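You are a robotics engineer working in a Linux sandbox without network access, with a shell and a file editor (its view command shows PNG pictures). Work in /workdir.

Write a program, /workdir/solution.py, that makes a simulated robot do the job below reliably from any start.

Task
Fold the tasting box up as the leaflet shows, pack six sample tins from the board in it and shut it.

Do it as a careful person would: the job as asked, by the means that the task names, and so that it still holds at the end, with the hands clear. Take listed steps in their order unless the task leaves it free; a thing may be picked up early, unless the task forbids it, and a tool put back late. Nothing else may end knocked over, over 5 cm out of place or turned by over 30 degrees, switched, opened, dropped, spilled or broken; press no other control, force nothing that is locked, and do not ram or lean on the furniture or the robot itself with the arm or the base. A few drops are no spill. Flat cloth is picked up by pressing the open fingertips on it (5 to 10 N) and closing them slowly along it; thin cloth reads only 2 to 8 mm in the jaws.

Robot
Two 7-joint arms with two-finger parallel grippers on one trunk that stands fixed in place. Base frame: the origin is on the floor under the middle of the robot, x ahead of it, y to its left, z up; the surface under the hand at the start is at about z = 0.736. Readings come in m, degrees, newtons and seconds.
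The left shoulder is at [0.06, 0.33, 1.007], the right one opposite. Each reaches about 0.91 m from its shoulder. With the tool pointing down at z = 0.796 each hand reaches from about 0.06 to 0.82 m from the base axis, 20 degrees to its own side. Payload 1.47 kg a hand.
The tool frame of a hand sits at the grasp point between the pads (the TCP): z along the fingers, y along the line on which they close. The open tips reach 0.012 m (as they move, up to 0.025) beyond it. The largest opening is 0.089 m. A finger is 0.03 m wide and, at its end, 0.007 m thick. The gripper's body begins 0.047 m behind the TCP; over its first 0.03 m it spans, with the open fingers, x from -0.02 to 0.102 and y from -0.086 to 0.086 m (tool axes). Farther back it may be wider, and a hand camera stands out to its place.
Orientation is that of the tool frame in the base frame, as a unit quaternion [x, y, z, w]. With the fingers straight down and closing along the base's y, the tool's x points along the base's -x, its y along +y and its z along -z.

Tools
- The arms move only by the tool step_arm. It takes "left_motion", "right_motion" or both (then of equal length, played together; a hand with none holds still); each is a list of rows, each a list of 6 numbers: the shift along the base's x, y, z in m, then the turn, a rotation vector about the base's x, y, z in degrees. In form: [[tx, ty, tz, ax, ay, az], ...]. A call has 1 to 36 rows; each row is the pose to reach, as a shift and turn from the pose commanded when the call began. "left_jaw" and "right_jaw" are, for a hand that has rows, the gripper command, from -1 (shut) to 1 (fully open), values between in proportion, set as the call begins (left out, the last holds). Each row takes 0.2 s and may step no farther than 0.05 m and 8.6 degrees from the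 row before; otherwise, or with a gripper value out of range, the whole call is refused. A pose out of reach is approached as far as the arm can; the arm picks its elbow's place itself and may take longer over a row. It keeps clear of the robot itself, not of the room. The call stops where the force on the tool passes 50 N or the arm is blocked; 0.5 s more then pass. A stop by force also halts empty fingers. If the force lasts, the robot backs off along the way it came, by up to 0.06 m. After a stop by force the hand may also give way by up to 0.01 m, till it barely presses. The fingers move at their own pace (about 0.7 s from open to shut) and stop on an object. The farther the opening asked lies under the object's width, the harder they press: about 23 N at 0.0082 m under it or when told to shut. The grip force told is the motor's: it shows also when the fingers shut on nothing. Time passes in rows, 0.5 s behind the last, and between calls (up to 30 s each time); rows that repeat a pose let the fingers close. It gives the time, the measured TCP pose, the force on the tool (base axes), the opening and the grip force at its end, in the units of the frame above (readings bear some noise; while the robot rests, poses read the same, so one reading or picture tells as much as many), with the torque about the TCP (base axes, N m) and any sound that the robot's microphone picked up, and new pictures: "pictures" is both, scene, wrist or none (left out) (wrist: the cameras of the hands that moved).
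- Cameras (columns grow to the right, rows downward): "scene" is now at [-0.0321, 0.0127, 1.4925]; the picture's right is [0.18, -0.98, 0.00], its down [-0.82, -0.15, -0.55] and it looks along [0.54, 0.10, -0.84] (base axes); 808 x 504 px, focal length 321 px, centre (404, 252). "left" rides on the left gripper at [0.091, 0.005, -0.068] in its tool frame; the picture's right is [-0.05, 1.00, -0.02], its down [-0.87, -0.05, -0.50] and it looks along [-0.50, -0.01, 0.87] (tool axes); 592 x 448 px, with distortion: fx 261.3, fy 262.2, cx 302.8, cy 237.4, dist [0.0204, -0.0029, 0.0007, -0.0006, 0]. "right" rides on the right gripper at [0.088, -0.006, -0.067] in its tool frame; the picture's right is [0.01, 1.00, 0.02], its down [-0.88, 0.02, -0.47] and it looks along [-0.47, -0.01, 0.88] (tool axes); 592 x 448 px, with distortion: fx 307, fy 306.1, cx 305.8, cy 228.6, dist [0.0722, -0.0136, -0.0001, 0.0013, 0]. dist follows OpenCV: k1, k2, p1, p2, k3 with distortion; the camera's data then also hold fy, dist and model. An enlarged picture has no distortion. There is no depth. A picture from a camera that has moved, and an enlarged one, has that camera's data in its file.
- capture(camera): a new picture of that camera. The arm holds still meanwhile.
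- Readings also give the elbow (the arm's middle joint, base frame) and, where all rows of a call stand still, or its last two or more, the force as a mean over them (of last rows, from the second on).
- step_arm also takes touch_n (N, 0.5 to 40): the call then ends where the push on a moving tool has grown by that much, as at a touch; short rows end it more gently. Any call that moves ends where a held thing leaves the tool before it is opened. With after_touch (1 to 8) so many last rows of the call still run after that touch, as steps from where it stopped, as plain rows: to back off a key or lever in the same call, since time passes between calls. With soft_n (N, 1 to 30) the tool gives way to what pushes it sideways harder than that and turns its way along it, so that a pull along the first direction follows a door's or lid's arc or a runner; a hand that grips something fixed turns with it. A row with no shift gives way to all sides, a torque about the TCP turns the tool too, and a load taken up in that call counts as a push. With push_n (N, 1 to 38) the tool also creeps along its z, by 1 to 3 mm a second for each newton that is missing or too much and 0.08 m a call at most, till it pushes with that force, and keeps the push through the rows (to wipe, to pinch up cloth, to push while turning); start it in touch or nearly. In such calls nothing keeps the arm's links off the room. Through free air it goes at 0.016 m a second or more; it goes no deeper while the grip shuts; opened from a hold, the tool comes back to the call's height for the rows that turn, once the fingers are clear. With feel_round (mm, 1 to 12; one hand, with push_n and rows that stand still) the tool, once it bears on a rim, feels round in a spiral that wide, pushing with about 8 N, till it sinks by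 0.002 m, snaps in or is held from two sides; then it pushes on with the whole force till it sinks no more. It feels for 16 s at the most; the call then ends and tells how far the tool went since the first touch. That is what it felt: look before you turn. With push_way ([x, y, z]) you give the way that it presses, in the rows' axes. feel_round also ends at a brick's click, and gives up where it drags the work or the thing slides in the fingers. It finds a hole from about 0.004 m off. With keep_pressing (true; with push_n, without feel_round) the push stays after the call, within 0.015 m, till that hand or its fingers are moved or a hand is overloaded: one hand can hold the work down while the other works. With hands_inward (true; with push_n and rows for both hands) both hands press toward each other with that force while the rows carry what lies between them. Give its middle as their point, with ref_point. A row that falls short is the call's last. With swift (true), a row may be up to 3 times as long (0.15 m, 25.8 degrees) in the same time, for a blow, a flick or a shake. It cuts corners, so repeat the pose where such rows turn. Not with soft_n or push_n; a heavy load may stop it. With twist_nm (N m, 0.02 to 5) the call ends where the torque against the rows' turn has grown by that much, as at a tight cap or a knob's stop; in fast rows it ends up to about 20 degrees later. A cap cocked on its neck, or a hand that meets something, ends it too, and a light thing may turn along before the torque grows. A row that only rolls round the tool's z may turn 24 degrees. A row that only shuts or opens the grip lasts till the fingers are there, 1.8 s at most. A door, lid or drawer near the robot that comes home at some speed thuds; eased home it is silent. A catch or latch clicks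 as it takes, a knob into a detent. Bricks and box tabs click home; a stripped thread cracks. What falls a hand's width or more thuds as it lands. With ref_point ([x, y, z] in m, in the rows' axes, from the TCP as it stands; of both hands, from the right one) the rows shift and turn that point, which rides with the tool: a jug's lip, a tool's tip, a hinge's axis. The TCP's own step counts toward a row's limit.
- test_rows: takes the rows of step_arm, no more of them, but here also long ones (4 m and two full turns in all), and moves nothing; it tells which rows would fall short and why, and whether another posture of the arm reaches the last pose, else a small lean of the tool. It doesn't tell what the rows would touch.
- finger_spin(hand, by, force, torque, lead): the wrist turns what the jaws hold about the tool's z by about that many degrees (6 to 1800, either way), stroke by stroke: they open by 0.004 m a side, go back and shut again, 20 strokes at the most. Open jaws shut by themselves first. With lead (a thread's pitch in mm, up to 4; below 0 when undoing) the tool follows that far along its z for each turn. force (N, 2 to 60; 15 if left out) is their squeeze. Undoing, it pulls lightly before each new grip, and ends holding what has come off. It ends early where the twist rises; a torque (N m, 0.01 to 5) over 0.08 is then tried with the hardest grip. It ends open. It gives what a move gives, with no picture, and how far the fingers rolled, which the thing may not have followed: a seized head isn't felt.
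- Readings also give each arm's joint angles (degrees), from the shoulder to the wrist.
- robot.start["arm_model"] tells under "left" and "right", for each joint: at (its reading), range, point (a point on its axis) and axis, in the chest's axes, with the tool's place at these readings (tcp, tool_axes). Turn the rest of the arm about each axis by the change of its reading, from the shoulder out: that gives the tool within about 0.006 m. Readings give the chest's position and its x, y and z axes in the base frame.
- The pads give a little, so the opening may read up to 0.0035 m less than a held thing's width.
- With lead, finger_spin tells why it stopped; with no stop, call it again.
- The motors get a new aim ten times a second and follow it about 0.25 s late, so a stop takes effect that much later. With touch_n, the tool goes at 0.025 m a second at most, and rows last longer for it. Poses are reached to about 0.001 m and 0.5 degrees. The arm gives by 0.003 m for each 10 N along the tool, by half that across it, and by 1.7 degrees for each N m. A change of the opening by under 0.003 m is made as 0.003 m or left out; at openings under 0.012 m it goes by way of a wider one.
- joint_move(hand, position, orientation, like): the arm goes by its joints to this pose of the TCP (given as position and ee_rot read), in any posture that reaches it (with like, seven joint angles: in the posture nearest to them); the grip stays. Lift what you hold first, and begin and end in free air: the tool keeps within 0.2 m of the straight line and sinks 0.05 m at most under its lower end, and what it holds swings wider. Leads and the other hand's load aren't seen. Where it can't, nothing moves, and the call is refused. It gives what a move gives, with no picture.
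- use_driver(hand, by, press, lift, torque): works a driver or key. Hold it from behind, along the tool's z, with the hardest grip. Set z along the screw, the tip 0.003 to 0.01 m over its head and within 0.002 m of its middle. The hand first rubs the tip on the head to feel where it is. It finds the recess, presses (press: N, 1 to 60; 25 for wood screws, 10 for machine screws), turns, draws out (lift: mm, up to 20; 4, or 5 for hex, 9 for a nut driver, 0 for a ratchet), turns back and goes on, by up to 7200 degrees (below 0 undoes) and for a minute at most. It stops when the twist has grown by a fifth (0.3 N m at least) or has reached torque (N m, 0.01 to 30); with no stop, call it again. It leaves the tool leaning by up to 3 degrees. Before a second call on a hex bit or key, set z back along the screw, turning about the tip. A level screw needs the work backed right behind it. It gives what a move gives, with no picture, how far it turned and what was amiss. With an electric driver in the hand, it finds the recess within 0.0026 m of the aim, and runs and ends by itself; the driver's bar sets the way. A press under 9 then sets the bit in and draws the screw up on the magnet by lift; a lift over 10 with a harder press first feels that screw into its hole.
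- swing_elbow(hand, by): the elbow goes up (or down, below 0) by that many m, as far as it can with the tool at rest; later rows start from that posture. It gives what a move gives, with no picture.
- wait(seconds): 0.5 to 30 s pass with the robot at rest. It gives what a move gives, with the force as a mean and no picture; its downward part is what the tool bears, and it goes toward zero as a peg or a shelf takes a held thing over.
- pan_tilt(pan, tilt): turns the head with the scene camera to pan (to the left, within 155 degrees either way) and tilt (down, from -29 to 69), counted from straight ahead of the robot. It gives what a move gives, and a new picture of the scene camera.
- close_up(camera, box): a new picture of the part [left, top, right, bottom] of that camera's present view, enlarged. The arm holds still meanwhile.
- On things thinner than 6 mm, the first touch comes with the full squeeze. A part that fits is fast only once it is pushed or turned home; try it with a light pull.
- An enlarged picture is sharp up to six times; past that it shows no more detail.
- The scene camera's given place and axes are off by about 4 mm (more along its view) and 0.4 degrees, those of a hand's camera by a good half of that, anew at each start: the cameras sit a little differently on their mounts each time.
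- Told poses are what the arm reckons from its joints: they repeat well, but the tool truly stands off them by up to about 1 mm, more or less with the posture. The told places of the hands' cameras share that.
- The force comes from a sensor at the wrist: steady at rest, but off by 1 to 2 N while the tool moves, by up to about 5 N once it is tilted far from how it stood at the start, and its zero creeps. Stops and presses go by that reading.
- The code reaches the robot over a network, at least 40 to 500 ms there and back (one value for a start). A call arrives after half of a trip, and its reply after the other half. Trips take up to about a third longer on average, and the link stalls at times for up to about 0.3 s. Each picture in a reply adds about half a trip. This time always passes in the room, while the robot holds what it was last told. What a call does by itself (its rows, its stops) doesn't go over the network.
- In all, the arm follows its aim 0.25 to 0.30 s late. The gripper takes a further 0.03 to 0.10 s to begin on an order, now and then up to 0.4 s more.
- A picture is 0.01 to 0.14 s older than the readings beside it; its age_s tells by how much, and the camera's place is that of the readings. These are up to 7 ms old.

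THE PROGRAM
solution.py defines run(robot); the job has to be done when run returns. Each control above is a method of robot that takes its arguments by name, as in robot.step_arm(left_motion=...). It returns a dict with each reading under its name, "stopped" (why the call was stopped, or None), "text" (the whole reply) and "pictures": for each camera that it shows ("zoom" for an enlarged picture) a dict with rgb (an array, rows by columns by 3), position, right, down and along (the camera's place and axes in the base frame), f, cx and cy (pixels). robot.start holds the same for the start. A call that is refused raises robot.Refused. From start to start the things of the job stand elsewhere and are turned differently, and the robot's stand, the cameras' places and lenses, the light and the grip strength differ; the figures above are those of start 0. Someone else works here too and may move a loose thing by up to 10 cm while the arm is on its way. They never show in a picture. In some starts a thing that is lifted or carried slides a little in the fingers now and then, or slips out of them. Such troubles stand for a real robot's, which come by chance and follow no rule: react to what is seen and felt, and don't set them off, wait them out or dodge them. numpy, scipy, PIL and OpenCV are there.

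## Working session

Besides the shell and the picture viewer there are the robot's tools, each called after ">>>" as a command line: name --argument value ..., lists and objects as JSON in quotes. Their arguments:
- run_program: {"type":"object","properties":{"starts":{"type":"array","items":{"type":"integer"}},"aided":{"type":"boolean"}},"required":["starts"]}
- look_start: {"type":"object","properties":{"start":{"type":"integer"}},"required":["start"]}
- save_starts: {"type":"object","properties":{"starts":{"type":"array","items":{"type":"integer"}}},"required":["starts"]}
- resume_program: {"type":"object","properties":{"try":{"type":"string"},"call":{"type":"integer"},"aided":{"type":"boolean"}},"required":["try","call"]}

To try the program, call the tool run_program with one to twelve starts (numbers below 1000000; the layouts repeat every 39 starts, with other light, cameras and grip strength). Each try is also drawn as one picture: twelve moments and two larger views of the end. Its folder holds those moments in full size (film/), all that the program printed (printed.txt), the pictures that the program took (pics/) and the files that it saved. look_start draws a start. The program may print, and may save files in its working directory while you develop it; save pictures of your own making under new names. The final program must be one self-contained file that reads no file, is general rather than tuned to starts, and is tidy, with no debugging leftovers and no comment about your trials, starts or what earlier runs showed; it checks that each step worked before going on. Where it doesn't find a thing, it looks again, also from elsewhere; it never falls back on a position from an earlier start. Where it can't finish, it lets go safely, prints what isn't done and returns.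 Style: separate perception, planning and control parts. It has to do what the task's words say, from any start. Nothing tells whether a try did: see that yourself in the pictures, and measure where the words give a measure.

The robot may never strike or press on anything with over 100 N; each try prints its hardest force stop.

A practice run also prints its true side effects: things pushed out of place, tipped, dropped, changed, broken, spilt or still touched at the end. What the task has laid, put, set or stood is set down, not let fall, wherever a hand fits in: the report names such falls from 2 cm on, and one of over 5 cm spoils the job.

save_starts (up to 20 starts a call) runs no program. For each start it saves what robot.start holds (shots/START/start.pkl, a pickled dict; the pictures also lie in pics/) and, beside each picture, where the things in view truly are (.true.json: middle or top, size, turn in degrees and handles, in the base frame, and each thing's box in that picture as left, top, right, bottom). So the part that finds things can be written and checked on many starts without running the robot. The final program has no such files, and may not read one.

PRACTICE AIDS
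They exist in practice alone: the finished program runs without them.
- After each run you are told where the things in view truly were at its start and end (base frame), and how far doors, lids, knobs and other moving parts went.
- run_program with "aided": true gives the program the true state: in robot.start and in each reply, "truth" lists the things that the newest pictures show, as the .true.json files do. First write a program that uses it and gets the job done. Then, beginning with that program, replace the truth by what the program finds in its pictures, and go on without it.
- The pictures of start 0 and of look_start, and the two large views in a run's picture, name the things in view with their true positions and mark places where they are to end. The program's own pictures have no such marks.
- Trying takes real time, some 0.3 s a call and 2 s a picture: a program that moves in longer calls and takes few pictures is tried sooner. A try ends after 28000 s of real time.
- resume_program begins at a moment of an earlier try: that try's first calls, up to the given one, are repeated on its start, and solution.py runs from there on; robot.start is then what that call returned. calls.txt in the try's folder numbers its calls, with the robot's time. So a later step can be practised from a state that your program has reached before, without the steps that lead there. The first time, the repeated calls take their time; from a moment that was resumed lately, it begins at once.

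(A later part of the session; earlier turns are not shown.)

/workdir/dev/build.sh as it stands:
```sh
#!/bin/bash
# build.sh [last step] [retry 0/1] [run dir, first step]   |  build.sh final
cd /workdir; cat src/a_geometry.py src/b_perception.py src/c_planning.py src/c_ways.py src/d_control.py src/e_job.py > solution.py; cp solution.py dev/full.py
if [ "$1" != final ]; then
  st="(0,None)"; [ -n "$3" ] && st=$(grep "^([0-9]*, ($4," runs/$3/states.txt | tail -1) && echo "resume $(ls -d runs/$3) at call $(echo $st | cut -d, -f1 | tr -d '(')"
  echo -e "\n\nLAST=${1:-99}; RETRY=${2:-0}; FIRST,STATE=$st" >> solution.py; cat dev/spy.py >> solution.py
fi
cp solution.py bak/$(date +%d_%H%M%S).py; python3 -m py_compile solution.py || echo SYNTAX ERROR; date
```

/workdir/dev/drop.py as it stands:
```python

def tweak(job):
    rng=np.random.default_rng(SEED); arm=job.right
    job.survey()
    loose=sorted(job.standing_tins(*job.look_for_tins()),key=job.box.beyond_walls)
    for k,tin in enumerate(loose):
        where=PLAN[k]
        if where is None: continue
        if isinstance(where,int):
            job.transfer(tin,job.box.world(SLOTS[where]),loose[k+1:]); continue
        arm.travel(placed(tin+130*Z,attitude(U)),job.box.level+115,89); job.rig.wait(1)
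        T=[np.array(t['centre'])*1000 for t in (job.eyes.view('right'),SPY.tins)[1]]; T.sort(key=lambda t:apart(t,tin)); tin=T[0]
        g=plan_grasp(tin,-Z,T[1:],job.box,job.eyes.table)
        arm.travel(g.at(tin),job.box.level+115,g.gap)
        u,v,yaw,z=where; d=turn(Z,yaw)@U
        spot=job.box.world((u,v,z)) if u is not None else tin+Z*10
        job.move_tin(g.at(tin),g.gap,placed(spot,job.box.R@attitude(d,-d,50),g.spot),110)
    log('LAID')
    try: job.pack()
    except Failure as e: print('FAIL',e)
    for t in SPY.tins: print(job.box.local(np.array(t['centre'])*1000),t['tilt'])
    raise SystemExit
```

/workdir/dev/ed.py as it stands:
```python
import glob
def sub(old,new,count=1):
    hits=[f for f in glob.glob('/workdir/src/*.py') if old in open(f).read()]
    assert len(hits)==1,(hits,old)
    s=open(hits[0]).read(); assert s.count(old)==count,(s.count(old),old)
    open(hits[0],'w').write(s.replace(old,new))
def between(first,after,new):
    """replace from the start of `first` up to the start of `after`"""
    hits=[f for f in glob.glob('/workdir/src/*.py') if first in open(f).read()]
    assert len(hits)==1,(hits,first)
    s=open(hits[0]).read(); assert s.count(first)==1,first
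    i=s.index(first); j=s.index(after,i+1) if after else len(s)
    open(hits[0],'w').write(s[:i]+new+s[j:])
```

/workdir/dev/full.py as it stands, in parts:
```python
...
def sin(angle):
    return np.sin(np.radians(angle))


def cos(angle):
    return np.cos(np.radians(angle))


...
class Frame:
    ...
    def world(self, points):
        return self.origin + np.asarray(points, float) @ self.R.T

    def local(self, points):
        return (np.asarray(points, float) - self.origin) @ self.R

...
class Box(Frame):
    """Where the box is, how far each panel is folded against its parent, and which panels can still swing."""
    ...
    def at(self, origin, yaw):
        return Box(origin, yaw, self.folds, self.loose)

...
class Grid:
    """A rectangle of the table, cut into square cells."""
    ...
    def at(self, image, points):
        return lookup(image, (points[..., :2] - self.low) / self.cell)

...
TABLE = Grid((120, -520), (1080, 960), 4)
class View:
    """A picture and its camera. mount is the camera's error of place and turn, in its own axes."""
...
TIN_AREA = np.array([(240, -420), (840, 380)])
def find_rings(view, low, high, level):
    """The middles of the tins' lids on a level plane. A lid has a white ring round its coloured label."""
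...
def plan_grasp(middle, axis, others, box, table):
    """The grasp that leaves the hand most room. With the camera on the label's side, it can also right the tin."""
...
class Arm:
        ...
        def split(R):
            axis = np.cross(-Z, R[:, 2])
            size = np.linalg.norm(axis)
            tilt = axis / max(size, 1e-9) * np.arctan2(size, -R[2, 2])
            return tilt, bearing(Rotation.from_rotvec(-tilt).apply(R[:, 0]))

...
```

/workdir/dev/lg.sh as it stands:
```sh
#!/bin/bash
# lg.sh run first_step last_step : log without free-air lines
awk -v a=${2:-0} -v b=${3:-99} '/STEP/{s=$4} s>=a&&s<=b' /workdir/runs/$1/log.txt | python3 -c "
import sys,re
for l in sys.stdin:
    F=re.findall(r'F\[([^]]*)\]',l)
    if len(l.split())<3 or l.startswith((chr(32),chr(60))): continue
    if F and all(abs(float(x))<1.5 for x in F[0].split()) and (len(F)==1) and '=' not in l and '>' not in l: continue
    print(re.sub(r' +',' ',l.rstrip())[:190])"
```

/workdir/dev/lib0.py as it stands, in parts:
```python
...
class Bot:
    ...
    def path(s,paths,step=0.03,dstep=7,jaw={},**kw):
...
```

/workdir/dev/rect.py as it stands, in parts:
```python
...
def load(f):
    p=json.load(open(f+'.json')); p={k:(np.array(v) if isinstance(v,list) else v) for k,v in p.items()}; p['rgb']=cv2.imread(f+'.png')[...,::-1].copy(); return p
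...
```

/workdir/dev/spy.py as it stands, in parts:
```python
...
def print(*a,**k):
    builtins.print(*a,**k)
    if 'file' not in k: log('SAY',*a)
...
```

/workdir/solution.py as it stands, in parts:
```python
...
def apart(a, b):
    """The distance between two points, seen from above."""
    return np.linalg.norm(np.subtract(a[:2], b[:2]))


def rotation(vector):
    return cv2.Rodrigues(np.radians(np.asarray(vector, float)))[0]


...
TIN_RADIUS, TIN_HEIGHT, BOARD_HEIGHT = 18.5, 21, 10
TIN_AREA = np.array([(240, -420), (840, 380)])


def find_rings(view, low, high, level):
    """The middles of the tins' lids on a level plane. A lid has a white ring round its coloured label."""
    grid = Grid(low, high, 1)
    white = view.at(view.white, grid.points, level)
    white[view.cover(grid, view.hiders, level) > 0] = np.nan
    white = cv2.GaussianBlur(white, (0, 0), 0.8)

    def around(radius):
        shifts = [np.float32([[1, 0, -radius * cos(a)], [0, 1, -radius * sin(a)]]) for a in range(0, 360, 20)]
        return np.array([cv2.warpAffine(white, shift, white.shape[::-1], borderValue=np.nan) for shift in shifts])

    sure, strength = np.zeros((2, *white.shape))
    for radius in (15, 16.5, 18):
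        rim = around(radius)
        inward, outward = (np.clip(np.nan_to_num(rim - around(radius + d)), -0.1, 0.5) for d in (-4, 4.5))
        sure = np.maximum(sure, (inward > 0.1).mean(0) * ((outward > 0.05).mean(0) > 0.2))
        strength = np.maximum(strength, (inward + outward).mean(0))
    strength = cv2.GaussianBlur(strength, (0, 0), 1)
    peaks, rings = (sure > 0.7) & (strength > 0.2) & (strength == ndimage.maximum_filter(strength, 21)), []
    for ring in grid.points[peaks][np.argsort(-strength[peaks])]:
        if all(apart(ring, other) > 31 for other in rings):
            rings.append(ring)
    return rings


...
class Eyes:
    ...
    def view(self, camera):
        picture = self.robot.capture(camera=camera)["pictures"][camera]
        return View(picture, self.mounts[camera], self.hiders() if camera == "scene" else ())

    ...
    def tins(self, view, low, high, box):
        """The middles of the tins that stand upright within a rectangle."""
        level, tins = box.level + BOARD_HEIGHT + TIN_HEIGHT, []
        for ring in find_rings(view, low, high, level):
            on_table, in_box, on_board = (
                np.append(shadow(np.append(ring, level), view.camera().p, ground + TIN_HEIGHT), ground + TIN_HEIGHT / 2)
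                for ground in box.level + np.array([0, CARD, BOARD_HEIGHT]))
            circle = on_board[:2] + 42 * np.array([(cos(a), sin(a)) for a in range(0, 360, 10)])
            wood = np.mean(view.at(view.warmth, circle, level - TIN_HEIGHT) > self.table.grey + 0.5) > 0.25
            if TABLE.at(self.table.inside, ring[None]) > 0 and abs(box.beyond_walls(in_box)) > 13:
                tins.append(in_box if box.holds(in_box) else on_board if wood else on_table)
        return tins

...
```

```bash
cd /workdir; cat dev/spy.py; dev/lg.sh 072_start0 384 392 | cut -c1-200; ls runs/072_start0 | head -20
```

```text
# ---------------- dev only
import pickle,time,traceback
np.set_printoptions(suppress=True,precision=1,linewidth=170)
SHORT={'left side':'Ls','right side':'Rs','left front ear':'Lfe','right front ear':'Rfe','left back ear':'Lbe','right back ear':'Rbe','front wall':'fw','wall top':'top','inner wall':'in','back wall':'bw','lid':'lid','left lid wing':'Lw','right lid wing':'Rw','lid flap':'tuck'}
def fmt(a): return '['+' '.join('%.1f'%x for x in a)+']'
class Spy:
    def __init__(s,robot):
        s._r=robot; s.truth={}; s.shown={}; s.clock=0; s.Refused=robot.Refused; s.n=FIRST; s.job=None; s.f=open('log.txt','w')
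        s.start=robot.start
        if 'left_position' not in s.start: s.start=robot.wait(seconds=0.5); s.n+=1
        s._take(s.start); globals()['SPY']=s
    def _take(s,r):
        s.clock=r.get('clock',s.clock)
        for t in r.get('truth') or []: s.truth[t['name'].replace('tasting box ','')]=t
        if r.get('pictures'): s.tins=[t for t in r.get('truth') or [] if t['name']=='sample tin']
        return r
    def __getattr__(s,name):
        f=getattr(s._r,name)
        def g(**k):
            r=s._take(f(**k)); s.n+=1
            if name=='joint_move': log('JOINT MOVE',k['hand'],r[k['hand']+'_joint angles'])
            if name in('step_arm','wait'):
                extra=[l for l in r['text'].split('\n') if not l.startswith(('left_','right_','clock','chest','head','left joints','right joints','stops so far'))]
                out=[]
                for n in('left','right'):
                    if n+'_motion' in k or (name=='wait' and s.job.holding) or np.abs(np.subtract(r[n+'_position'],s.shown.get(n,r[n+'_position']))).max()>0.0015:
                        s.shown[n]=r[n+'_position']
                        b=s.job.box; R=Rotation.from_quat(r[n+'_ee_rot']).as_matrix(); gap=r[n+'_finger_gap']*1000
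                        out.append('%s%s F%s g%.0f'%(n[0].upper(),fmt(b.local(np.array(r[n+'_position'])*1000+R[:,2]*tip_reach(gap))),fmt(np.array(r[n+'_ft_force'])@b.R),gap))
                log(' ',*out,('> '+' | '.join(extra)[:200]) if extra else '')
            return r
        return g
def log(*a):
    ch=''
    for n,t in SPY.truth.items():
        if 'now' in t and abs(t['now']-SPY.shown.get(n,0))>0.7: SPY.shown[n]=t['now']; ch+=' %s=%.0f'%(SHORT.get(n,n),t['now'])
    print('%d %.0fs'%(SPY.n,SPY.clock),*a,ch,file=SPY.f,flush=True)
def err(b):
    t=SPY.truth.get('tasting box')
    return '' if not t or b is None else 'err'+fmt([*(b.origin-np.array([*t['centre'][:2],t['foot_top_z'][0]])*1000),wrap(b.yaw-t['yaw']-90)])
def spy_on(cls,name,after):
    f=getattr(cls,name)
    def g(s,*a,**k):
        r=f(s,*a,**k); after(s,r,*a); return r
    setattr(cls,name,g)
FITS=[]
def note_fit(s,r,box,*a):
    log('  fit',fmt([*r[0].origin[:2],r[0].yaw]),'q%.2f'%r[1],err(r[0]))
    FITS.append(dict(n=SPY.n,box=(box.origin,box.yaw,box.folds,box.loose),mount=s.view.mount.copy(),hiders=s.view.hiders,pos=s.view.picture['position'],cx=s.view.picture['cx']))
    pickle.dump(FITS,open('fits.pkl','wb'))
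spy_on(Outline,'fit',note_fit)
spy_on(Eyes,'best_fold',lambda s,r,box,c:log('  angle',{n:r.folds[n] for n in list(c)[0]}))
spy_on(Eyes,'calibrate',lambda s,r,*a:log('  calib',err(r[0]),fmt(r[1]),*[fmt(m*[1,1,1,10,10,10]) for m in s.mounts.values()]))
spy_on(Eyes,'tins',lambda s,r,*a:log('  tins',*[fmt(a[-1].local(t)) for t in r]))
import builtins
def print(*a,**k):
    builtins.print(*a,**k)
    if 'file' not in k: log('SAY',*a)
def run(robot):
    spy=Spy(robot); job=spy.job=Job(spy)
    steps=[s for p in job.steps().values() for s in p]; first=0
    if STATE:
        first,o,yaw,folds,loose,mounts,hold,ERR=(*STATE,[0,0,0.])[:8]; job.box=Box(o,yaw,{**job.box.folds,**folds},loose); job.gaze=job.GAZES[0]
        for m,v in zip(job.eyes.mounts.values(),mounts): m[:]=v
        if hold: job.holding=(getattr(job,hold[0]),*hold[1:])
        job.eyes.table=Table(job.eyes.view('scene'),job.box.level); job.eyes.play=2.5; job.left.correct(np.array(ERR))
    if 'tweak' in globals(): tweak(job)
    try:
        for i,step in list(enumerate(steps))[first:LAST]:
            b=job.box; h=job.holding
            print(repr((SPY.n,(i,b.origin.round(2).tolist(),round(float(b.yaw),2),{k:round(float(v),1) for k,v in b.folds.items() if v},b.loose,[m.round(3).tolist() for m in job.eyes.mounts.values()],h and (h[0].name,*h[1:]),job.left.error.round(2).tolist()))),file=open('states.txt','a'),flush=True)
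            log('STEP',i,step[1].__name__,*[a for a in step[2:] if isinstance(a,int)])
            if RETRY or i<2: job.attempt(*step)
            else: step[1](*step[2:])
        print('done')
    except Exception as e:
        log('FAIL',traceback.format_exc()); print('FAIL',i,repr(e))
    log('END'); print(' '.join('%s=%.0f'%(SHORT.get(n,n),t['now']) for n,t in spy.truth.items() if 'now' in t))
    job.eyes.outline(job.box)
DATA=[]
def note_move(s,r,ways,*a):
    for arm in ways:
        if not r: DATA.append(dict(n=SPY.n,side=arm.side,aim=tuple(arm.aim),pose=tuple(arm.pose),F=arm.force,T=arm._read('wrist_torque'),q=arm._read('joint angles'),elbow=arm._read('elbow'),gap=arm.gap))
    pickle.dump(DATA,open('moves.pkl','wb'))
spy_on(Rig,'move',note_move)

def note_tin(kind):
    def f(s,r,*a):
        b=SPY.job.box
        pickle.dump(dict(kind=kind,views=[(v.picture,v.mount,v.hiders) for v in s.views],known=s.known,args=a[:2],truth=SPY.tins,inside=SPY.job.eyes.table.inside,box=(b.origin,b.yaw)),open('tin_%03d_%s%d.pkl'%(SPY.n,kind,s.views[0].warmth.shape[0]),'wb'))
        if kind=='spot': log('  spot %.2f'%r[0],fmt(b.local(r[1])))
        else:
            t=min(SPY.tins,key=lambda t:apart(np.array(t['centre'])*1000,a[0]),default=None)
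            log('  pose',fmt(s.notes),r and fmt(b.local(r[0]))+fmt(r[1]@b.R),'truth',t and fmt(b.local(np.array(t['centre'])*1000))+str(t['tilt']))
    return f
spy_on(Eyes,'glints',lambda s,r,*a:log('  glints',*['%.2f'%k+fmt(a[-1].local(t)[:2]) for k,t in r])); spy_on(TinFit,'pose',note_tin('pose'))
calls.txt
film
film.png
fits.pkl
log.txt
moves.pkl
pics
printed.txt
solution.py
tin_385_pose448.pkl
tin_405_pose448.pkl
tin_425_pose448.pkl
tin_445_pose448.pkl
tin_454_pose448.pkl
tin_480_pose448.pkl
tin_489_pose448.pkl
tin_531_pose448.pkl
tin_594_pose448.pkl
```

```bash
cd /workdir; awk '$1>=383 && $1<=392 || $1>=404 && $1<=410' runs/072_start0/log.txt | cut -c1-200; cat > /tmp/g.py <<'E'
import sys,pickle; sys.path.insert(0,'dev')
from full import *
np.set_printoptions(suppress=True,precision=1,linewidth=170)
d=pickle.load(open('runs/072_start0/tin_385_pose448.pkl','rb'))
box=Box(*d['box']); print(box.origin,box.yaw)
class T: clear=np.full(TABLE.points.shape[:2],50.)
mid=box.world([-83,28.1,16.5]); ax=box.R@np.array([-1,0,0.])
others=[np.array(t['centre'])*1000 for t in d['truth']]
print([box.local(o) for o in others]); print([box.local(o) for o in d['known']])
g=plan_grasp(mid,ax,d['known'],box,T)
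print(box.R.T@g.R,g.spot,g.gap)
E
python3 /tmp/g.py
```

```text
383 669s   R[-85.4 28.0 125.5] F[-0.2 -0.0 0.2] g89  
384 670s    
385 670s   pose [0.4 -0.0] [-83.0 28.1 16.5][-1.0 -0.0 -0.0] truth [-82.5 28.5 17.9]88 
386 676s   R[-82.9 28.2 93.2] F[-0.3 0.3 0.3] g56  
387 678s   R[-82.7 25.5 49.8] F[-3.9 0.6 11.6] g58   fw=90
388 679s   R[-82.6 22.5 50.4] F[-0.2 -1.9 5.5] g49 > stopped in row 1 (right hand): the force on the tool changed by as much as was asked; the commanded pose now lies on the row's line, as far along a
389 680s   R[-82.5 24.9 50.1] F[-0.7 0.5 3.3] g57  
390 681s   R[-82.5 25.6 80.3] F[-0.2 0.1 -0.1] g56  
391 682s   R[25.0 -0.1 162.8] F[-0.2 -0.2 0.5] g89  
392 684s    
404 699s    
405 699s   pose [0.4 0.1] [-83.9 28.2 17.0][-1.0 -0.0 -0.0] truth [-83.7 28.6 17.9]88 
406 705s   R[-83.8 27.6 93.4] F[-0.2 -0.1 0.3] g56  
407 707s   R[-82.5 25.8 49.9] F[-1.8 -0.6 9.5] g57   fw=90
408 708s   R[-81.8 25.2 50.5] F[-1.1 0.4 3.4] g56 > stopped in row 1 (right hand): the force on the tool changed by as much as was asked; the commanded pose now lies on the row's line, as far along as
409 709s   R[-81.8 25.2 50.4] F[-1.1 0.3 3.8] g56  
410 710s   R[-82.0 25.3 82.6] F[-0.5 -0.2 0.2] g56  
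[484.1 134.  736.1] 85.35544097685063
[array([ 29.3, -51.7,  13.9]), array([-82.5,  28.5,  17.9]), array([-21.2,  51.5,  20.9]), array([-210.7,   -0. ,   20.9]), array([-260.1,  -33.1,   20.9]), array([-311.4,  -19.2,   20.9])]
[array([ 29.2, -52.5,  13.5]), array([-260.1,  -33.1,   20.5]), array([-210.7,   -0. ,   20.5]), array([-311.4,  -19.2,   20.5]), array([-80.7,  55.7,  20.5])]
[[-1.  0.  0.]
 [-0.  1.  0.]
 [ 0.  0. -1.]] [ 0.   0.  22.1] 56
```

```bash
cd /workdir; grep -n "tins" runs/072_start0/log.txt | cut -c1-250 | head -12; ls runs/072_start0/pics | sed -n 1,80p | grep png | tr '\n' ' '; sed -n '370,378p' runs/072_start0/calls.txt | cut -c1-150
```

```text
11:321 563s   tins 
12:321 563s   tins [-279.3 54.5 20.5] [-198.2 57.1 20.5] [-234.4 -90.3 20.5] [-304.5 -92.0 20.5] [-311.7 -16.3 20.5] [-211.8 1.8 20.5] 
62:376 656s   tins [29.2 -52.5 13.5] 
63:376 656s   tins [29.6 -52.1 13.5] [-260.1 -33.1 20.5] [-210.7 -0.0 20.5] [-311.4 -19.2 20.5] [-80.7 55.7 20.5] 
82:396 687s   tins [28.4 -52.5 13.5] 
83:396 687s   tins [28.7 -51.6 13.5] [-261.1 -33.6 20.5] [-211.8 -0.3 20.5] [-312.5 -19.9 20.5] [-81.0 55.9 20.5] 
102:416 716s   tins [28.5 -52.5 13.5] 
103:416 716s   tins [29.4 -52.1 13.5] [-262.5 -33.6 20.5] [-213.2 -0.3 20.5] [-313.9 -19.9 20.5] [-81.5 56.2 20.5] 
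122:436 746s   tins [28.5 -52.4 13.5] [151.6 -124.3 10.5] 
123:436 746s   tins [29.0 -52.2 13.5] [-263.0 -34.2 20.5] [-213.7 -0.8 20.5] [-314.4 -20.7 20.5] 
155:471 803s   tins [28.6 -52.4 13.5] 
156:471 803s   tins [29.1 -51.5 13.5] [-262.8 -34.9 20.5] [-213.6 -1.4 20.5] [-314.2 -21.4 20.5] [-80.5 60.6 20.5] 
355_scene.png 361_scene.png 362_zoom.png 365_right.png 367_zoom.png 368_zoom.png 370_right.png 376_zoom.png 384_right.png 393_right.png 400_zoom.png 408_right.png 415_zoom.png 423_right.png 425_zoom.png 426_zoom.png 429_right.png 432_right.png 435_right.png 443_right.png 446_zoom.png 447_zoom.png 450_right.png 453_right.png 456_right.png 464_right.png 466_zoom.png 467_zoom.png 470_right.png 474_right.png 477_right.png 485_right.png 487_zoom.png 488_zoom.png 491_right.png 494_right.png 497_right.png 501_right.png 504_right.png 507_right.png 370 647.9 s step_arm
371 651.5 s step_arm
372 652.7 s wait
373 653.0 s capture
374 655.8 s step_arm
375 656.1 s close_up
376 656.5 s close_up
377 660.6 s step_arm
378 661.8 s wait
```

View /workdir/runs/072_start0/pics/426_zoom.png

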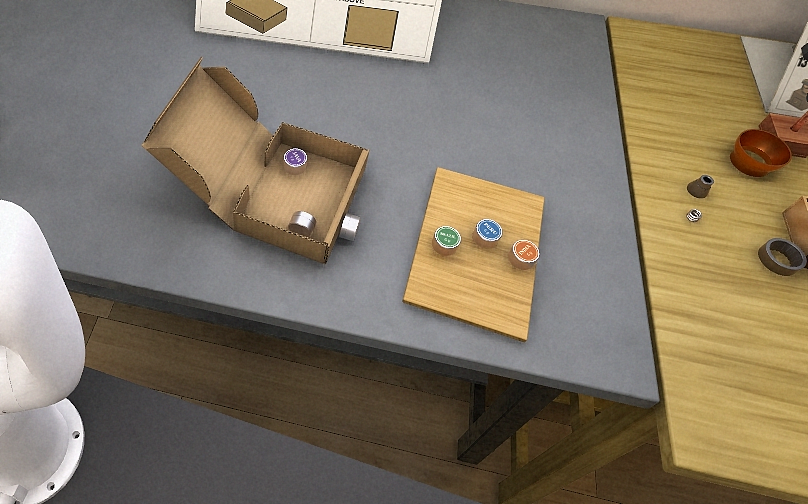

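```bash
cd /workdir; cat dev/zs.py; ls dev; ls runs | tail -30 | tr '\n' ' '; ls runs/068_start9/pics | tail -40 | tr '\n' ' '; cat runs/072_start0/pics/426_zoom.json; grep -n "tins" runs/068_start9/log.txt | cut -c1-200
```

```text
import sys,glob,pickle,re
sys.path.insert(0,'dev')
from full import *
import ast
for d in sorted(glob.glob('runs/06[68]_*')+glob.glob('runs/059_*')):
    try: D=pickle.load(open(d+'/moves.pkl','rb'))
    except: continue
    st=[ast.literal_eval(l) for l in open(d+'/states.txt')]
    if len(st)<2: continue
    level=st[1][1][1][2]
    out={1:[],-1:[]}; last={1:None,-1:None}
    for m in D:
        p,R=m['pose']; pts=p+finger_points(m['gap'])@R.T; z=pts[:,2].min()-level
        F=m['F'][2]
        if F>2 and z<9:
            kind='e' if 56<m['gap']<63 and abs(m['F'][0])+abs(m['F'][1])<F*0.8 else 'd' if m['gap']<1 and F<20 else None
            if kind and (last[m['side']] is None or m['n']-last[m['side']]>5):
                out[m['side']].append('%s%.1f'%(kind,z-(3 if kind=='d' else 0)))
            if kind: last[m['side']]=m['n']
    print(d[5:],'L',*out[1],'| R',*out[-1])
a_old.py
aid.py
boards.py
build.sh
cal.py
comp.py
cyl.py
d_old.py
drop.py
e1.py
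e10.py
e11.py
e12.py
e2.py
e3.py
e4.py
e5.py
e6.py
e7.py
e8.py
e9.py
ed.py
ex.sh
far.py
fits.py
full.py
gl.py
job1.py
job2.py
last.sh
lg.sh
lib0.py
maps.py
mk.sh
mos.py
p1.py
p2.py
p3.py
p4.py
rect.py
resid.py
slip.py
spy.py
sum.sh
survey.py
t1.py
t2.py
t3.py
t4.py
t5.py
tl.sh
top.py
zs.py
059_start26 059_start3 059_start31 059_start37 060_start3 061_start3 062_start3 063_start3 064_start3 066_start42 066_start44 066_start45 066_start50 066_start53 066_start60 066_start70 066_start72 067_start53 068_start0 068_start10 068_start12 068_start13 068_start70 068_start72 068_start8 068_start9 069_start0 070_start0 071_start0 072_start0 326_zoom.json 326_zoom.png 328_right.json 328_right.png 335_zoom.json 335_zoom.png 342_right.json 342_right.png 348_zoom.json 348_zoom.png 356_right.json 356_right.png 362_zoom.json 362_zoom.png 369_right.json 369_right.png 376_zoom.json 376_zoom.png 383_right.json 383_right.png 389_zoom.json 389_zoom.png 396_right.json 396_right.png 403_zoom.json 403_zoom.png 411_right.json 411_right.png 413_zoom.json 413_zoom.png 414_zoom.json 414_zoom.png 419_zoom.json 419_zoom.png 424_zoom.json 424_zoom.png 444_zoom.json 444_zoom.png 445_zoom.json 445_zoom.png {"position": [-0.0308, 0.0232, 1.4972], "right": [0.3093, -0.951, 0.0], "down": [-0.759, -0.2468, -0.6025], "along": [0.573, 0.1863, -0.7981], "f": 627.6, "cx": 266.1, "cy": 164.9, "age_s": 0.028}286:281 465s   tins 
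290:285 471s   tins [-246.2 -19.5 10.0] [-210.9 -185.9 10.0] [-212.5 -113.1 10.0] [-150.3 -86.0 10.0] [-164.6 1.9 10.0] [-113.2 -152.6 10.0] 
365:366 576s   tins [-25.1 -50.5 3.0] [-24.3 1.0 3.0] [-26.5 50.9 3.0] [28.8 -52.9 3.0] [31.1 1.9 3.0] [30.0 52.1 3.0] 
368:369 580s   tins [-24.5 -51.6 3.0] [-24.0 -0.4 3.0] [-25.3 49.6 3.0] [28.9 -52.8 3.0] [32.1 1.0 3.0] [30.8 50.9 3.0] 
```

```bash
cd /workdir; cat > dev/rs.py <<'E'
import sys,glob,json,ast
sys.path.insert(0,'dev')
from full import *
from PIL import Image
np.set_printoptions(suppress=True,precision=2,linewidth=170)
for d in sorted(glob.glob('runs/066_*')+glob.glob('runs/068_*')+glob.glob('runs/07*')):
    src=d if glob.glob(d+'/states.txt') else 'runs/068_start0'
    st=[ast.literal_eval(l) for l in open(src+'/states.txt')]
    if st[-1][1][0]<16: continue
    s=st[-1][1]; box=Box(s[1],s[2]); n=0
    for f in sorted(glob.glob(d+'/pics/*_zoom.json')):
        pic=json.load(open(f))
        if not 560<pic['f']<720 or int(f.split('/')[-1][:3])<280: continue
        pic['rgb']=np.array(Image.open(f[:-4]+'png').convert('RGB')); v=View(pic,np.array(s[5][0]))
        level=box.level+31; out=[]
        g=Grid(*TIN_AREA,8); ref=np.nanmedian(v.at(v.white,g.points,level))
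        for r in find_rings(v,*TIN_AREA,level):
            c=np.array([(cos(a),sin(a)) for a in range(0,360,20)])
            w=np.array([v.at(v.white,r+k*c,level) for k in (15,16.5,18)]).max(0)-ref
            out.append('%.2f/%.2f'%(np.percentile(w,25),np.median(w)))
        print(f[5:-10],*out); n+=1
        if n>3: break
E
python3 dev/rs.py
```

```text
066_start42/pics/316 0.41/0.45 0.41/0.45 0.47/0.49 0.41/0.48 0.41/0.45 0.27/0.39 -0.99/-0.80 -1.49/-1.38
066_start42/pics/405 0.39/0.43 0.30/0.40 0.44/0.49 0.43/0.49 0.35/0.41 0.46/0.50 -1.01/-0.81
066_start44/pics/303 0.39/0.40 0.18/0.23 0.27/0.31 0.08/0.14 0.20/0.23 0.20/0.22 -0.40/-0.33
066_start44/pics/391 0.08/0.13 0.29/0.31 0.17/0.24 0.26/0.28 0.15/0.21 0.38/0.40 -0.54/-0.16
066_start45/pics/332 0.38/0.44 0.31/0.34 0.30/0.34 0.42/0.46 0.14/0.21 0.26/0.30
066_start45/pics/380 0.34/0.39 0.41/0.46 0.32/0.37 0.25/0.34 0.17/0.21 0.25/0.27
066_start45/pics/399 0.34/0.36 0.32/0.40 0.42/0.47 0.24/0.34 0.17/0.20 0.25/0.26
066_start45/pics/446 0.25/0.32 0.35/0.37 0.39/0.42 0.38/0.45 0.34/0.39 0.38/0.43 -0.30/0.07 -0.69/-0.15
066_start50/pics/347 0.51/0.56 0.49/0.52 0.43/0.47 0.33/0.39 0.31/0.34 0.23/0.25
066_start50/pics/435 0.39/0.47 0.45/0.51 0.42/0.47 0.51/0.54 0.41/0.48 0.42/0.47
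066_start60/pics/370 0.58/0.59 0.57/0.62 0.52/0.55 0.57/0.60 0.44/0.46 0.51/0.54 -1.79/-1.25 -1.44/-1.34
066_start60/pics/407 0.46/0.50 0.57/0.62 0.52/0.55 0.56/0.58 0.45/0.45 0.51/0.54 -1.84/-1.45 -1.40/-1.34 -1.52/-1.27
066_start60/pics/431 0.46/0.48 0.57/0.62 0.51/0.55 0.58/0.60 0.43/0.46 0.51/0.54 -1.82/-1.47
066_start60/pics/455 0.45/0.49 0.58/0.62 0.52/0.55 0.58/0.60 0.44/0.46 0.50/0.54 -1.88/-1.30 -1.44/-1.33 -1.38/-1.31
068_start0/pics/357 0.34/0.37 0.33/0.36 0.34/0.38 0.24/0.30 0.25/0.29 0.31/0.37 -1.74/-1.54
068_start0/pics/383 0.26/0.30 0.34/0.37 0.35/0.38 0.31/0.34 0.26/0.29 0.25/0.30 -1.60/-1.45 -1.59/-1.44
068_start0/pics/457 0.21/0.31 0.26/0.30 0.24/0.29 0.32/0.35 0.27/0.30 0.29/0.33
068_start10/pics/332 0.16/0.20 0.03/0.08 0.18/0.21 0.17/0.21 0.16/0.21 -0.01/0.06
068_start10/pics/421 -0.00/0.05 0.13/0.18 0.04/0.09 0.17/0.19 0.10/0.14 0.14/0.18 -0.50/-0.15
068_start13/pics/326 0.29/0.31 0.25/0.27 0.21/0.24 0.19/0.21 0.06/0.11 0.11/0.14
068_start13/pics/414 0.10/0.12 -0.05/0.02 0.10/0.14 0.20/0.26 0.14/0.16 0.16/0.18
068_start70/pics/391 0.58/0.59 0.53/0.58 0.63/0.65 0.55/0.59 0.48/0.51 0.44/0.50 -0.54/-0.27 -1.48/-1.38
068_start70/pics/478 0.47/0.52 0.53/0.55 0.50/0.56 0.53/0.55 0.56/0.57 0.49/0.55 -0.54/-0.27 -1.52/-1.40 -1.51/-1.19
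068_start72/pics/379 0.18/0.21 0.26/0.30 0.14/0.21 0.24/0.31 0.30/0.36 0.22/0.24
068_start72/pics/467 0.11/0.20 0.17/0.22 0.24/0.28 0.24/0.27 0.28/0.31 0.24/0.30 -0.23/-0.02
068_start8/pics/292 0.17/0.20 0.18/0.21 0.22/0.25 0.11/0.16 0.17/0.19 0.08/0.10 -1.40/-0.99
068_start8/pics/380 0.10/0.15 0.14/0.19 0.09/0.17 0.18/0.20 0.09/0.16 0.12/0.15 -1.41/-1.01
068_start9/pics/326 0.37/0.39 0.35/0.39 0.36/0.39 0.39/0.41 0.37/0.38 0.36/0.38 -2.15/-1.23 -1.99/-0.96
068_start9/pics/414 0.28/0.32 0.33/0.37 0.35/0.39 0.36/0.38 0.39/0.40 0.41/0.42 -0.30/-0.24 -0.28/0.01 -2.01/-0.78 -0.62/-0.50 -0.69/-0.52
070_start0/pics/368 0.34/0.37 0.33/0.36 0.35/0.38 0.26/0.29 0.25/0.28 0.31/0.37 -1.60/-1.10 -1.19/-0.57
070_start0/pics/409 0.24/0.30 0.32/0.37 0.24/0.26 0.25/0.30 0.32/0.36 -1.56/-1.40
071_start0/pics/368 0.34/0.37 0.33/0.36 0.35/0.38 0.26/0.30 0.25/0.28 0.31/0.37 -1.60/-1.09 -1.19/-0.57 -1.50/-1.44
071_start0/pics/424 0.24/0.29 0.32/0.34 0.24/0.27 0.25/0.29 -1.64/-1.46 -1.45/-1.40
071_start0/pics/450 0.22/0.29 0.31/0.36 0.23/0.29 0.27/0.30 -1.62/-1.03
071_start0/pics/477 0.24/0.29 0.35/0.37 0.31/0.34 0.23/0.29 0.24/0.29 -1.59/-1.49
072_start0/pics/368 0.33/0.37 0.33/0.36 0.35/0.38 0.26/0.30 0.25/0.28 0.31/0.37 -1.60/-1.09 -1.19/-0.57
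072_start0/pics/426 0.21/0.26 0.36/0.39 0.33/0.36 0.24/0.30 -0.24/-0.14 -1.47/-1.41
072_start0/pics/447 0.24/0.31 0.36/0.39 0.34/0.37 0.24/0.30 -1.65/-1.06 -0.30/-0.20 -1.14/-0.64
072_start0/pics/467 0.22/0.29 0.36/0.38 0.33/0.36 0.24/0.30 -0.34/-0.24
```

```bash
cd /workdir; sed -i "s|out.append('%.2f/%.2f'%(np.percentile(w,25),np.median(w)))|a,b=np.percentile(w,[15,85]); out.append('%.2f/%.2f'%(a,b-a))|" dev/rs.py; python3 dev/rs.py | tr ' ' '\n' | grep -E '^-?[0-9]\.[0-9]+/' | sort -t/ -k1,1g | awk -F/ '$1>-1.0 && $1<0.12 || ($1>=0.12 && $2>0.2)' | tr '\n' ' '
```

```text
-0.75/0.88 -0.73/0.71 -0.67/0.55 -0.65/0.86 -0.59/0.51 -0.58/0.59 -0.58/0.71 -0.57/0.51 -0.55/0.81 -0.49/0.94 -0.48/0.76 -0.43/0.83 -0.40/0.65 -0.36/0.66 -0.31/0.13 -0.09/0.19 -0.02/0.13 -0.02/0.19 -0.00/0.17 0.02/0.14 0.02/0.20 0.05/0.12 0.05/0.19 0.07/0.14 0.07/0.16 0.07/0.24 0.08/0.08 0.08/0.11 0.08/0.14 0.08/0.22 0.09/0.09 0.09/0.17 0.10/0.12 0.10/0.19 0.11/0.12 0.11/0.12 0.14/0.21 0.17/0.38 0.19/0.21 0.22/0.25 0.23/0.23 0.23/0.23 0.23/0.31 0.24/0.22 0.24/0.25 0.27/0.25 0.27/0.27 0.29/0.24 0.36/0.22 0.42/0.21 
```

```bash
cd /workdir; python3 - <<'E'
import sys; sys.path.insert(0,'/workdir/dev')
from ed import *
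sub('''        if all(apart(ring, other) > 31 for other in rings):
            rings.append(ring)
''','''        dim, bright = np.nanpercentile(np.fmax.reduce([grid.at(white, circle(ring, r)) for r in RING_RADII]), (15, 85))
        evenly_white = dim - (bright - dim) > np.nanmedian(white) - 0.6
        if evenly_white and all(apart(ring, other) > 31 for other in rings):
            rings.append(ring)
''')
sub('''    for radius in (15, 16.5, 18):
''','''    for radius in RING_RADII:
''')
sub('''TIN_AREA = np.array([(240, -420), (840, 380)])
''','''RING_RADII = (15, 16.5, 18)
TIN_AREA = np.array([(240, -420), (840, 380)])
''')
sub('''            circle = on_board[:2] + 42 * np.array([(cos(a), sin(a)) for a in range(0, 360, 10)])
            wood = np.mean(view.at(view.warmth, circle, level''','''            wood = np.mean(view.at(view.warmth, circle(on_board, 42), level''')
sub('''def rotation(vector):
''','''def circle(middle, radius):
    return middle[:2] + radius * np.array([(cos(angle), sin(angle)) for angle in range(0, 360, 20)])


def rotation(vector):
''')
sub('''        shifts = [np.float32([[1, 0, -radius * cos(a)], [0, 1, -radius * sin(a)]]) for a in range(0, 360, 20)]
''','''        shifts = [np.float32([[1, 0, -x], [0, 1, -y]]) for x, y in circle((0, 0), radius)]
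''')
E
dev/build.sh 99 0 068_start0 16; python3 dev/rs.py | awk '{print $1, NF-1}' | tr '\n' ';'; cat dev/drop.py >> solution.py; tail -1 runs/072_start0/solution.py; tail -1 runs/072_start0/solution.py >> solution.py
```

```text
resume runs/068_start0 at call 307
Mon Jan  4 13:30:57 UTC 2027
066_start42/pics/316 6;066_start42/pics/405 6;066_start44/pics/303 6;066_start44/pics/391 6;066_start45/pics/332 6;066_start45/pics/380 6;066_start45/pics/399 6;066_start45/pics/446 6;066_start50/pics/347 6;066_start50/pics/435 6;066_start60/pics/370 6;066_start60/pics/407 6;066_start60/pics/431 6;066_start60/pics/455 6;068_start0/pics/357 6;068_start0/pics/383 6;068_start0/pics/457 6;068_start10/pics/332 6;068_start10/pics/421 6;068_start13/pics/326 6;068_start13/pics/414 6;068_start70/pics/391 6;068_start70/pics/478 6;068_start72/pics/379 6;068_start72/pics/467 6;068_start8/pics/292 6;068_start8/pics/380 6;068_start9/pics/326 6;068_start9/pics/414 7;070_start0/pics/368 6;070_start0/pics/409 5;071_start0/pics/368 6;071_start0/pics/424 4;071_start0/pics/450 4;071_start0/pics/477 5;072_start0/pics/368 6;072_start0/pics/426 4;072_start0/pics/447 4;072_start0/pics/467 4;SEED=0; PLAN=[0,None,(15,10,20,30),(-90,30,180,35),(-20,60,90,30),None]
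```

>>> resume_program --try "068_start0" --call 307 --aided true

```text
start 0: the program ran to its end; ended at 1135 s after 359 calls; force stops 0; side effects: none; picture: runs/073_start0/film.png
truly, at the start (base frame, m): tasting box middle [0.488, 0.217, 0.738], turned -104.0 degrees; sample tin middle [0.476, -0.179, 0.757], turned -33.0 degrees; tasting box inside top [0.49, 0.217, 0.739], turned -104.0 degrees; sample tin middle [0.411, -0.06, 0.757], turned -138.0 degrees; sample tin middle [0.551, -0.178, 0.757], turned -73.0 degrees; sample tin middle [0.408, -0.14, 0.757], turned 45.0 degrees; sample tin middle [0.555, -0.107, 0.757], turned -127.0 degrees; sample tin middle [0.465, -0.077, 0.757], turned -89.0 degrees; tasting box right side middle [0.461, 0.11, 0.738], turned to 0.0 degrees (shut 90.0, open 0.0); board middle [0.478, -0.122, 0.741], turned -93.0 degrees; tasting box right front ear middle [0.369, 0.133, 0.738], turned to -0.0 degrees (shut 90.0, open 0.0); tasting box front wall middle [0.397, 0.24, 0.738], turned to -0.0 degrees (shut 90.0, open 0.0); tasting box wall top middle [0.371, 0.247, 0.738], turned to -0.0 degrees (shut 90.0, open 0.0); tasting box inner wall middle [0.345, 0.253, 0.738], turned to 0.0 degrees (shut 90.0, open 0.0); tasting box right back ear middle [0.551, 0.088, 0.738], turned to 0.0 degrees (shut 90.0, open 0.0); tasting box back wall middle [0.578, 0.195, 0.738], turned to -0.0 degrees (shut 90.0, open 0.0)
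truly, at the end (base frame, m): tasting box middle [0.482, 0.128, 0.738], turned -4.0 degrees; sample tin middle [0.536, 0.154, 0.75], turned -137.0 degrees; tasting box inside top [0.483, 0.13, 0.739], turned -4.0 degrees; sample tin middle [0.532, 0.101, 0.75], turned -91.0 degrees; sample tin middle [0.485, 0.157, 0.75], turned 20.0 degrees; sample tin middle [0.431, 0.108, 0.75], turned 3.0 degrees; sample tin middle [0.435, 0.16, 0.75], turned -87.0 degrees; sample tin middle [0.481, 0.106, 0.75], turned -30.0 degrees; tasting box lid flap middle [0.496, 0.319, 0.875], turned to 71.0 degrees (shut 90.0, open 0.0); burr spring middle [0.631, -0.409, 0.742], turned -61.0 degrees; cone burr middle [0.684, -0.42, 0.75], turned -61.0 degrees; ring burr middle [0.593, -0.515, 0.746], turned -107.0 degrees; tasting box right lid wing middle [0.573, 0.264, 0.829], turned to 92.2 degrees (shut 90.0, open 0.0); tasting box lid middle [0.493, 0.28, 0.814], turned to 0.3 degrees (shut 90.0, open 0.0); tasting box left lid wing middle [0.411, 0.275, 0.829], turned to 91.4 degrees (shut 90.0, open 0.0); napkin middle [0.426, 0.717, 0.756], its own corners [[0.426, 0.715, 0.737], [0.477, 0.64, 0.752], [0.495, 0.703, 0.737], [0.334, 0.821, 0.767]], 25% lying open
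truly, parts that move: tasting box right side turns from 90 (shut) to 0 (open) degrees: 0 at the start, 0 to 89.6 on the way, 89.6 at the end; tasting box right front ear turns from 90 (shut) to 0 (open) degrees: -0 at the start, -0 to 89.6 on the way, 89.6 at the end; tasting box front wall turns from 90 (shut) to 0 (open) degrees: -0 at the start, -0 to 89.4 on the way, 89.4 at the end; tasting box wall top turns from 90 (shut) to 0 (open) degrees: -0 at the start, -0 to 86.4 on the way, 86.4 at the end; tasting box inner wall turns from 90 (shut) to 0 (open) degrees: 0 at the start, 0 to 94.2 on the way, 92.7 at the end; tasting box right back ear turns from 90 (shut) to 0 (open) degrees: 0 at the start, 0 to 86 on the way, 85.9 at the end; tasting box back wall turns from 90 (shut) to 0 (open) degrees: -0 at the start, -0 to 43.5 on the way, 42.2 at the end; tasting box lid flap turns from 90 (shut) to 0 (open) degrees: 71 at the start, 71 to 71 on the way, 71 at the end
[ 29.5 -52.   13.9] 0
[-23.6 -51.5  13.9] 0
[29.1 -0.9 13.9] 0
[-23.4  49.7  13.9] 0
[28.7 49.2 13.9] 0
[-22.1  -0.3  13.9] 0
```

```bash
cd /workdir; dev/build.sh 99 1
```

```text
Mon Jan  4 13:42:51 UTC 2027
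```

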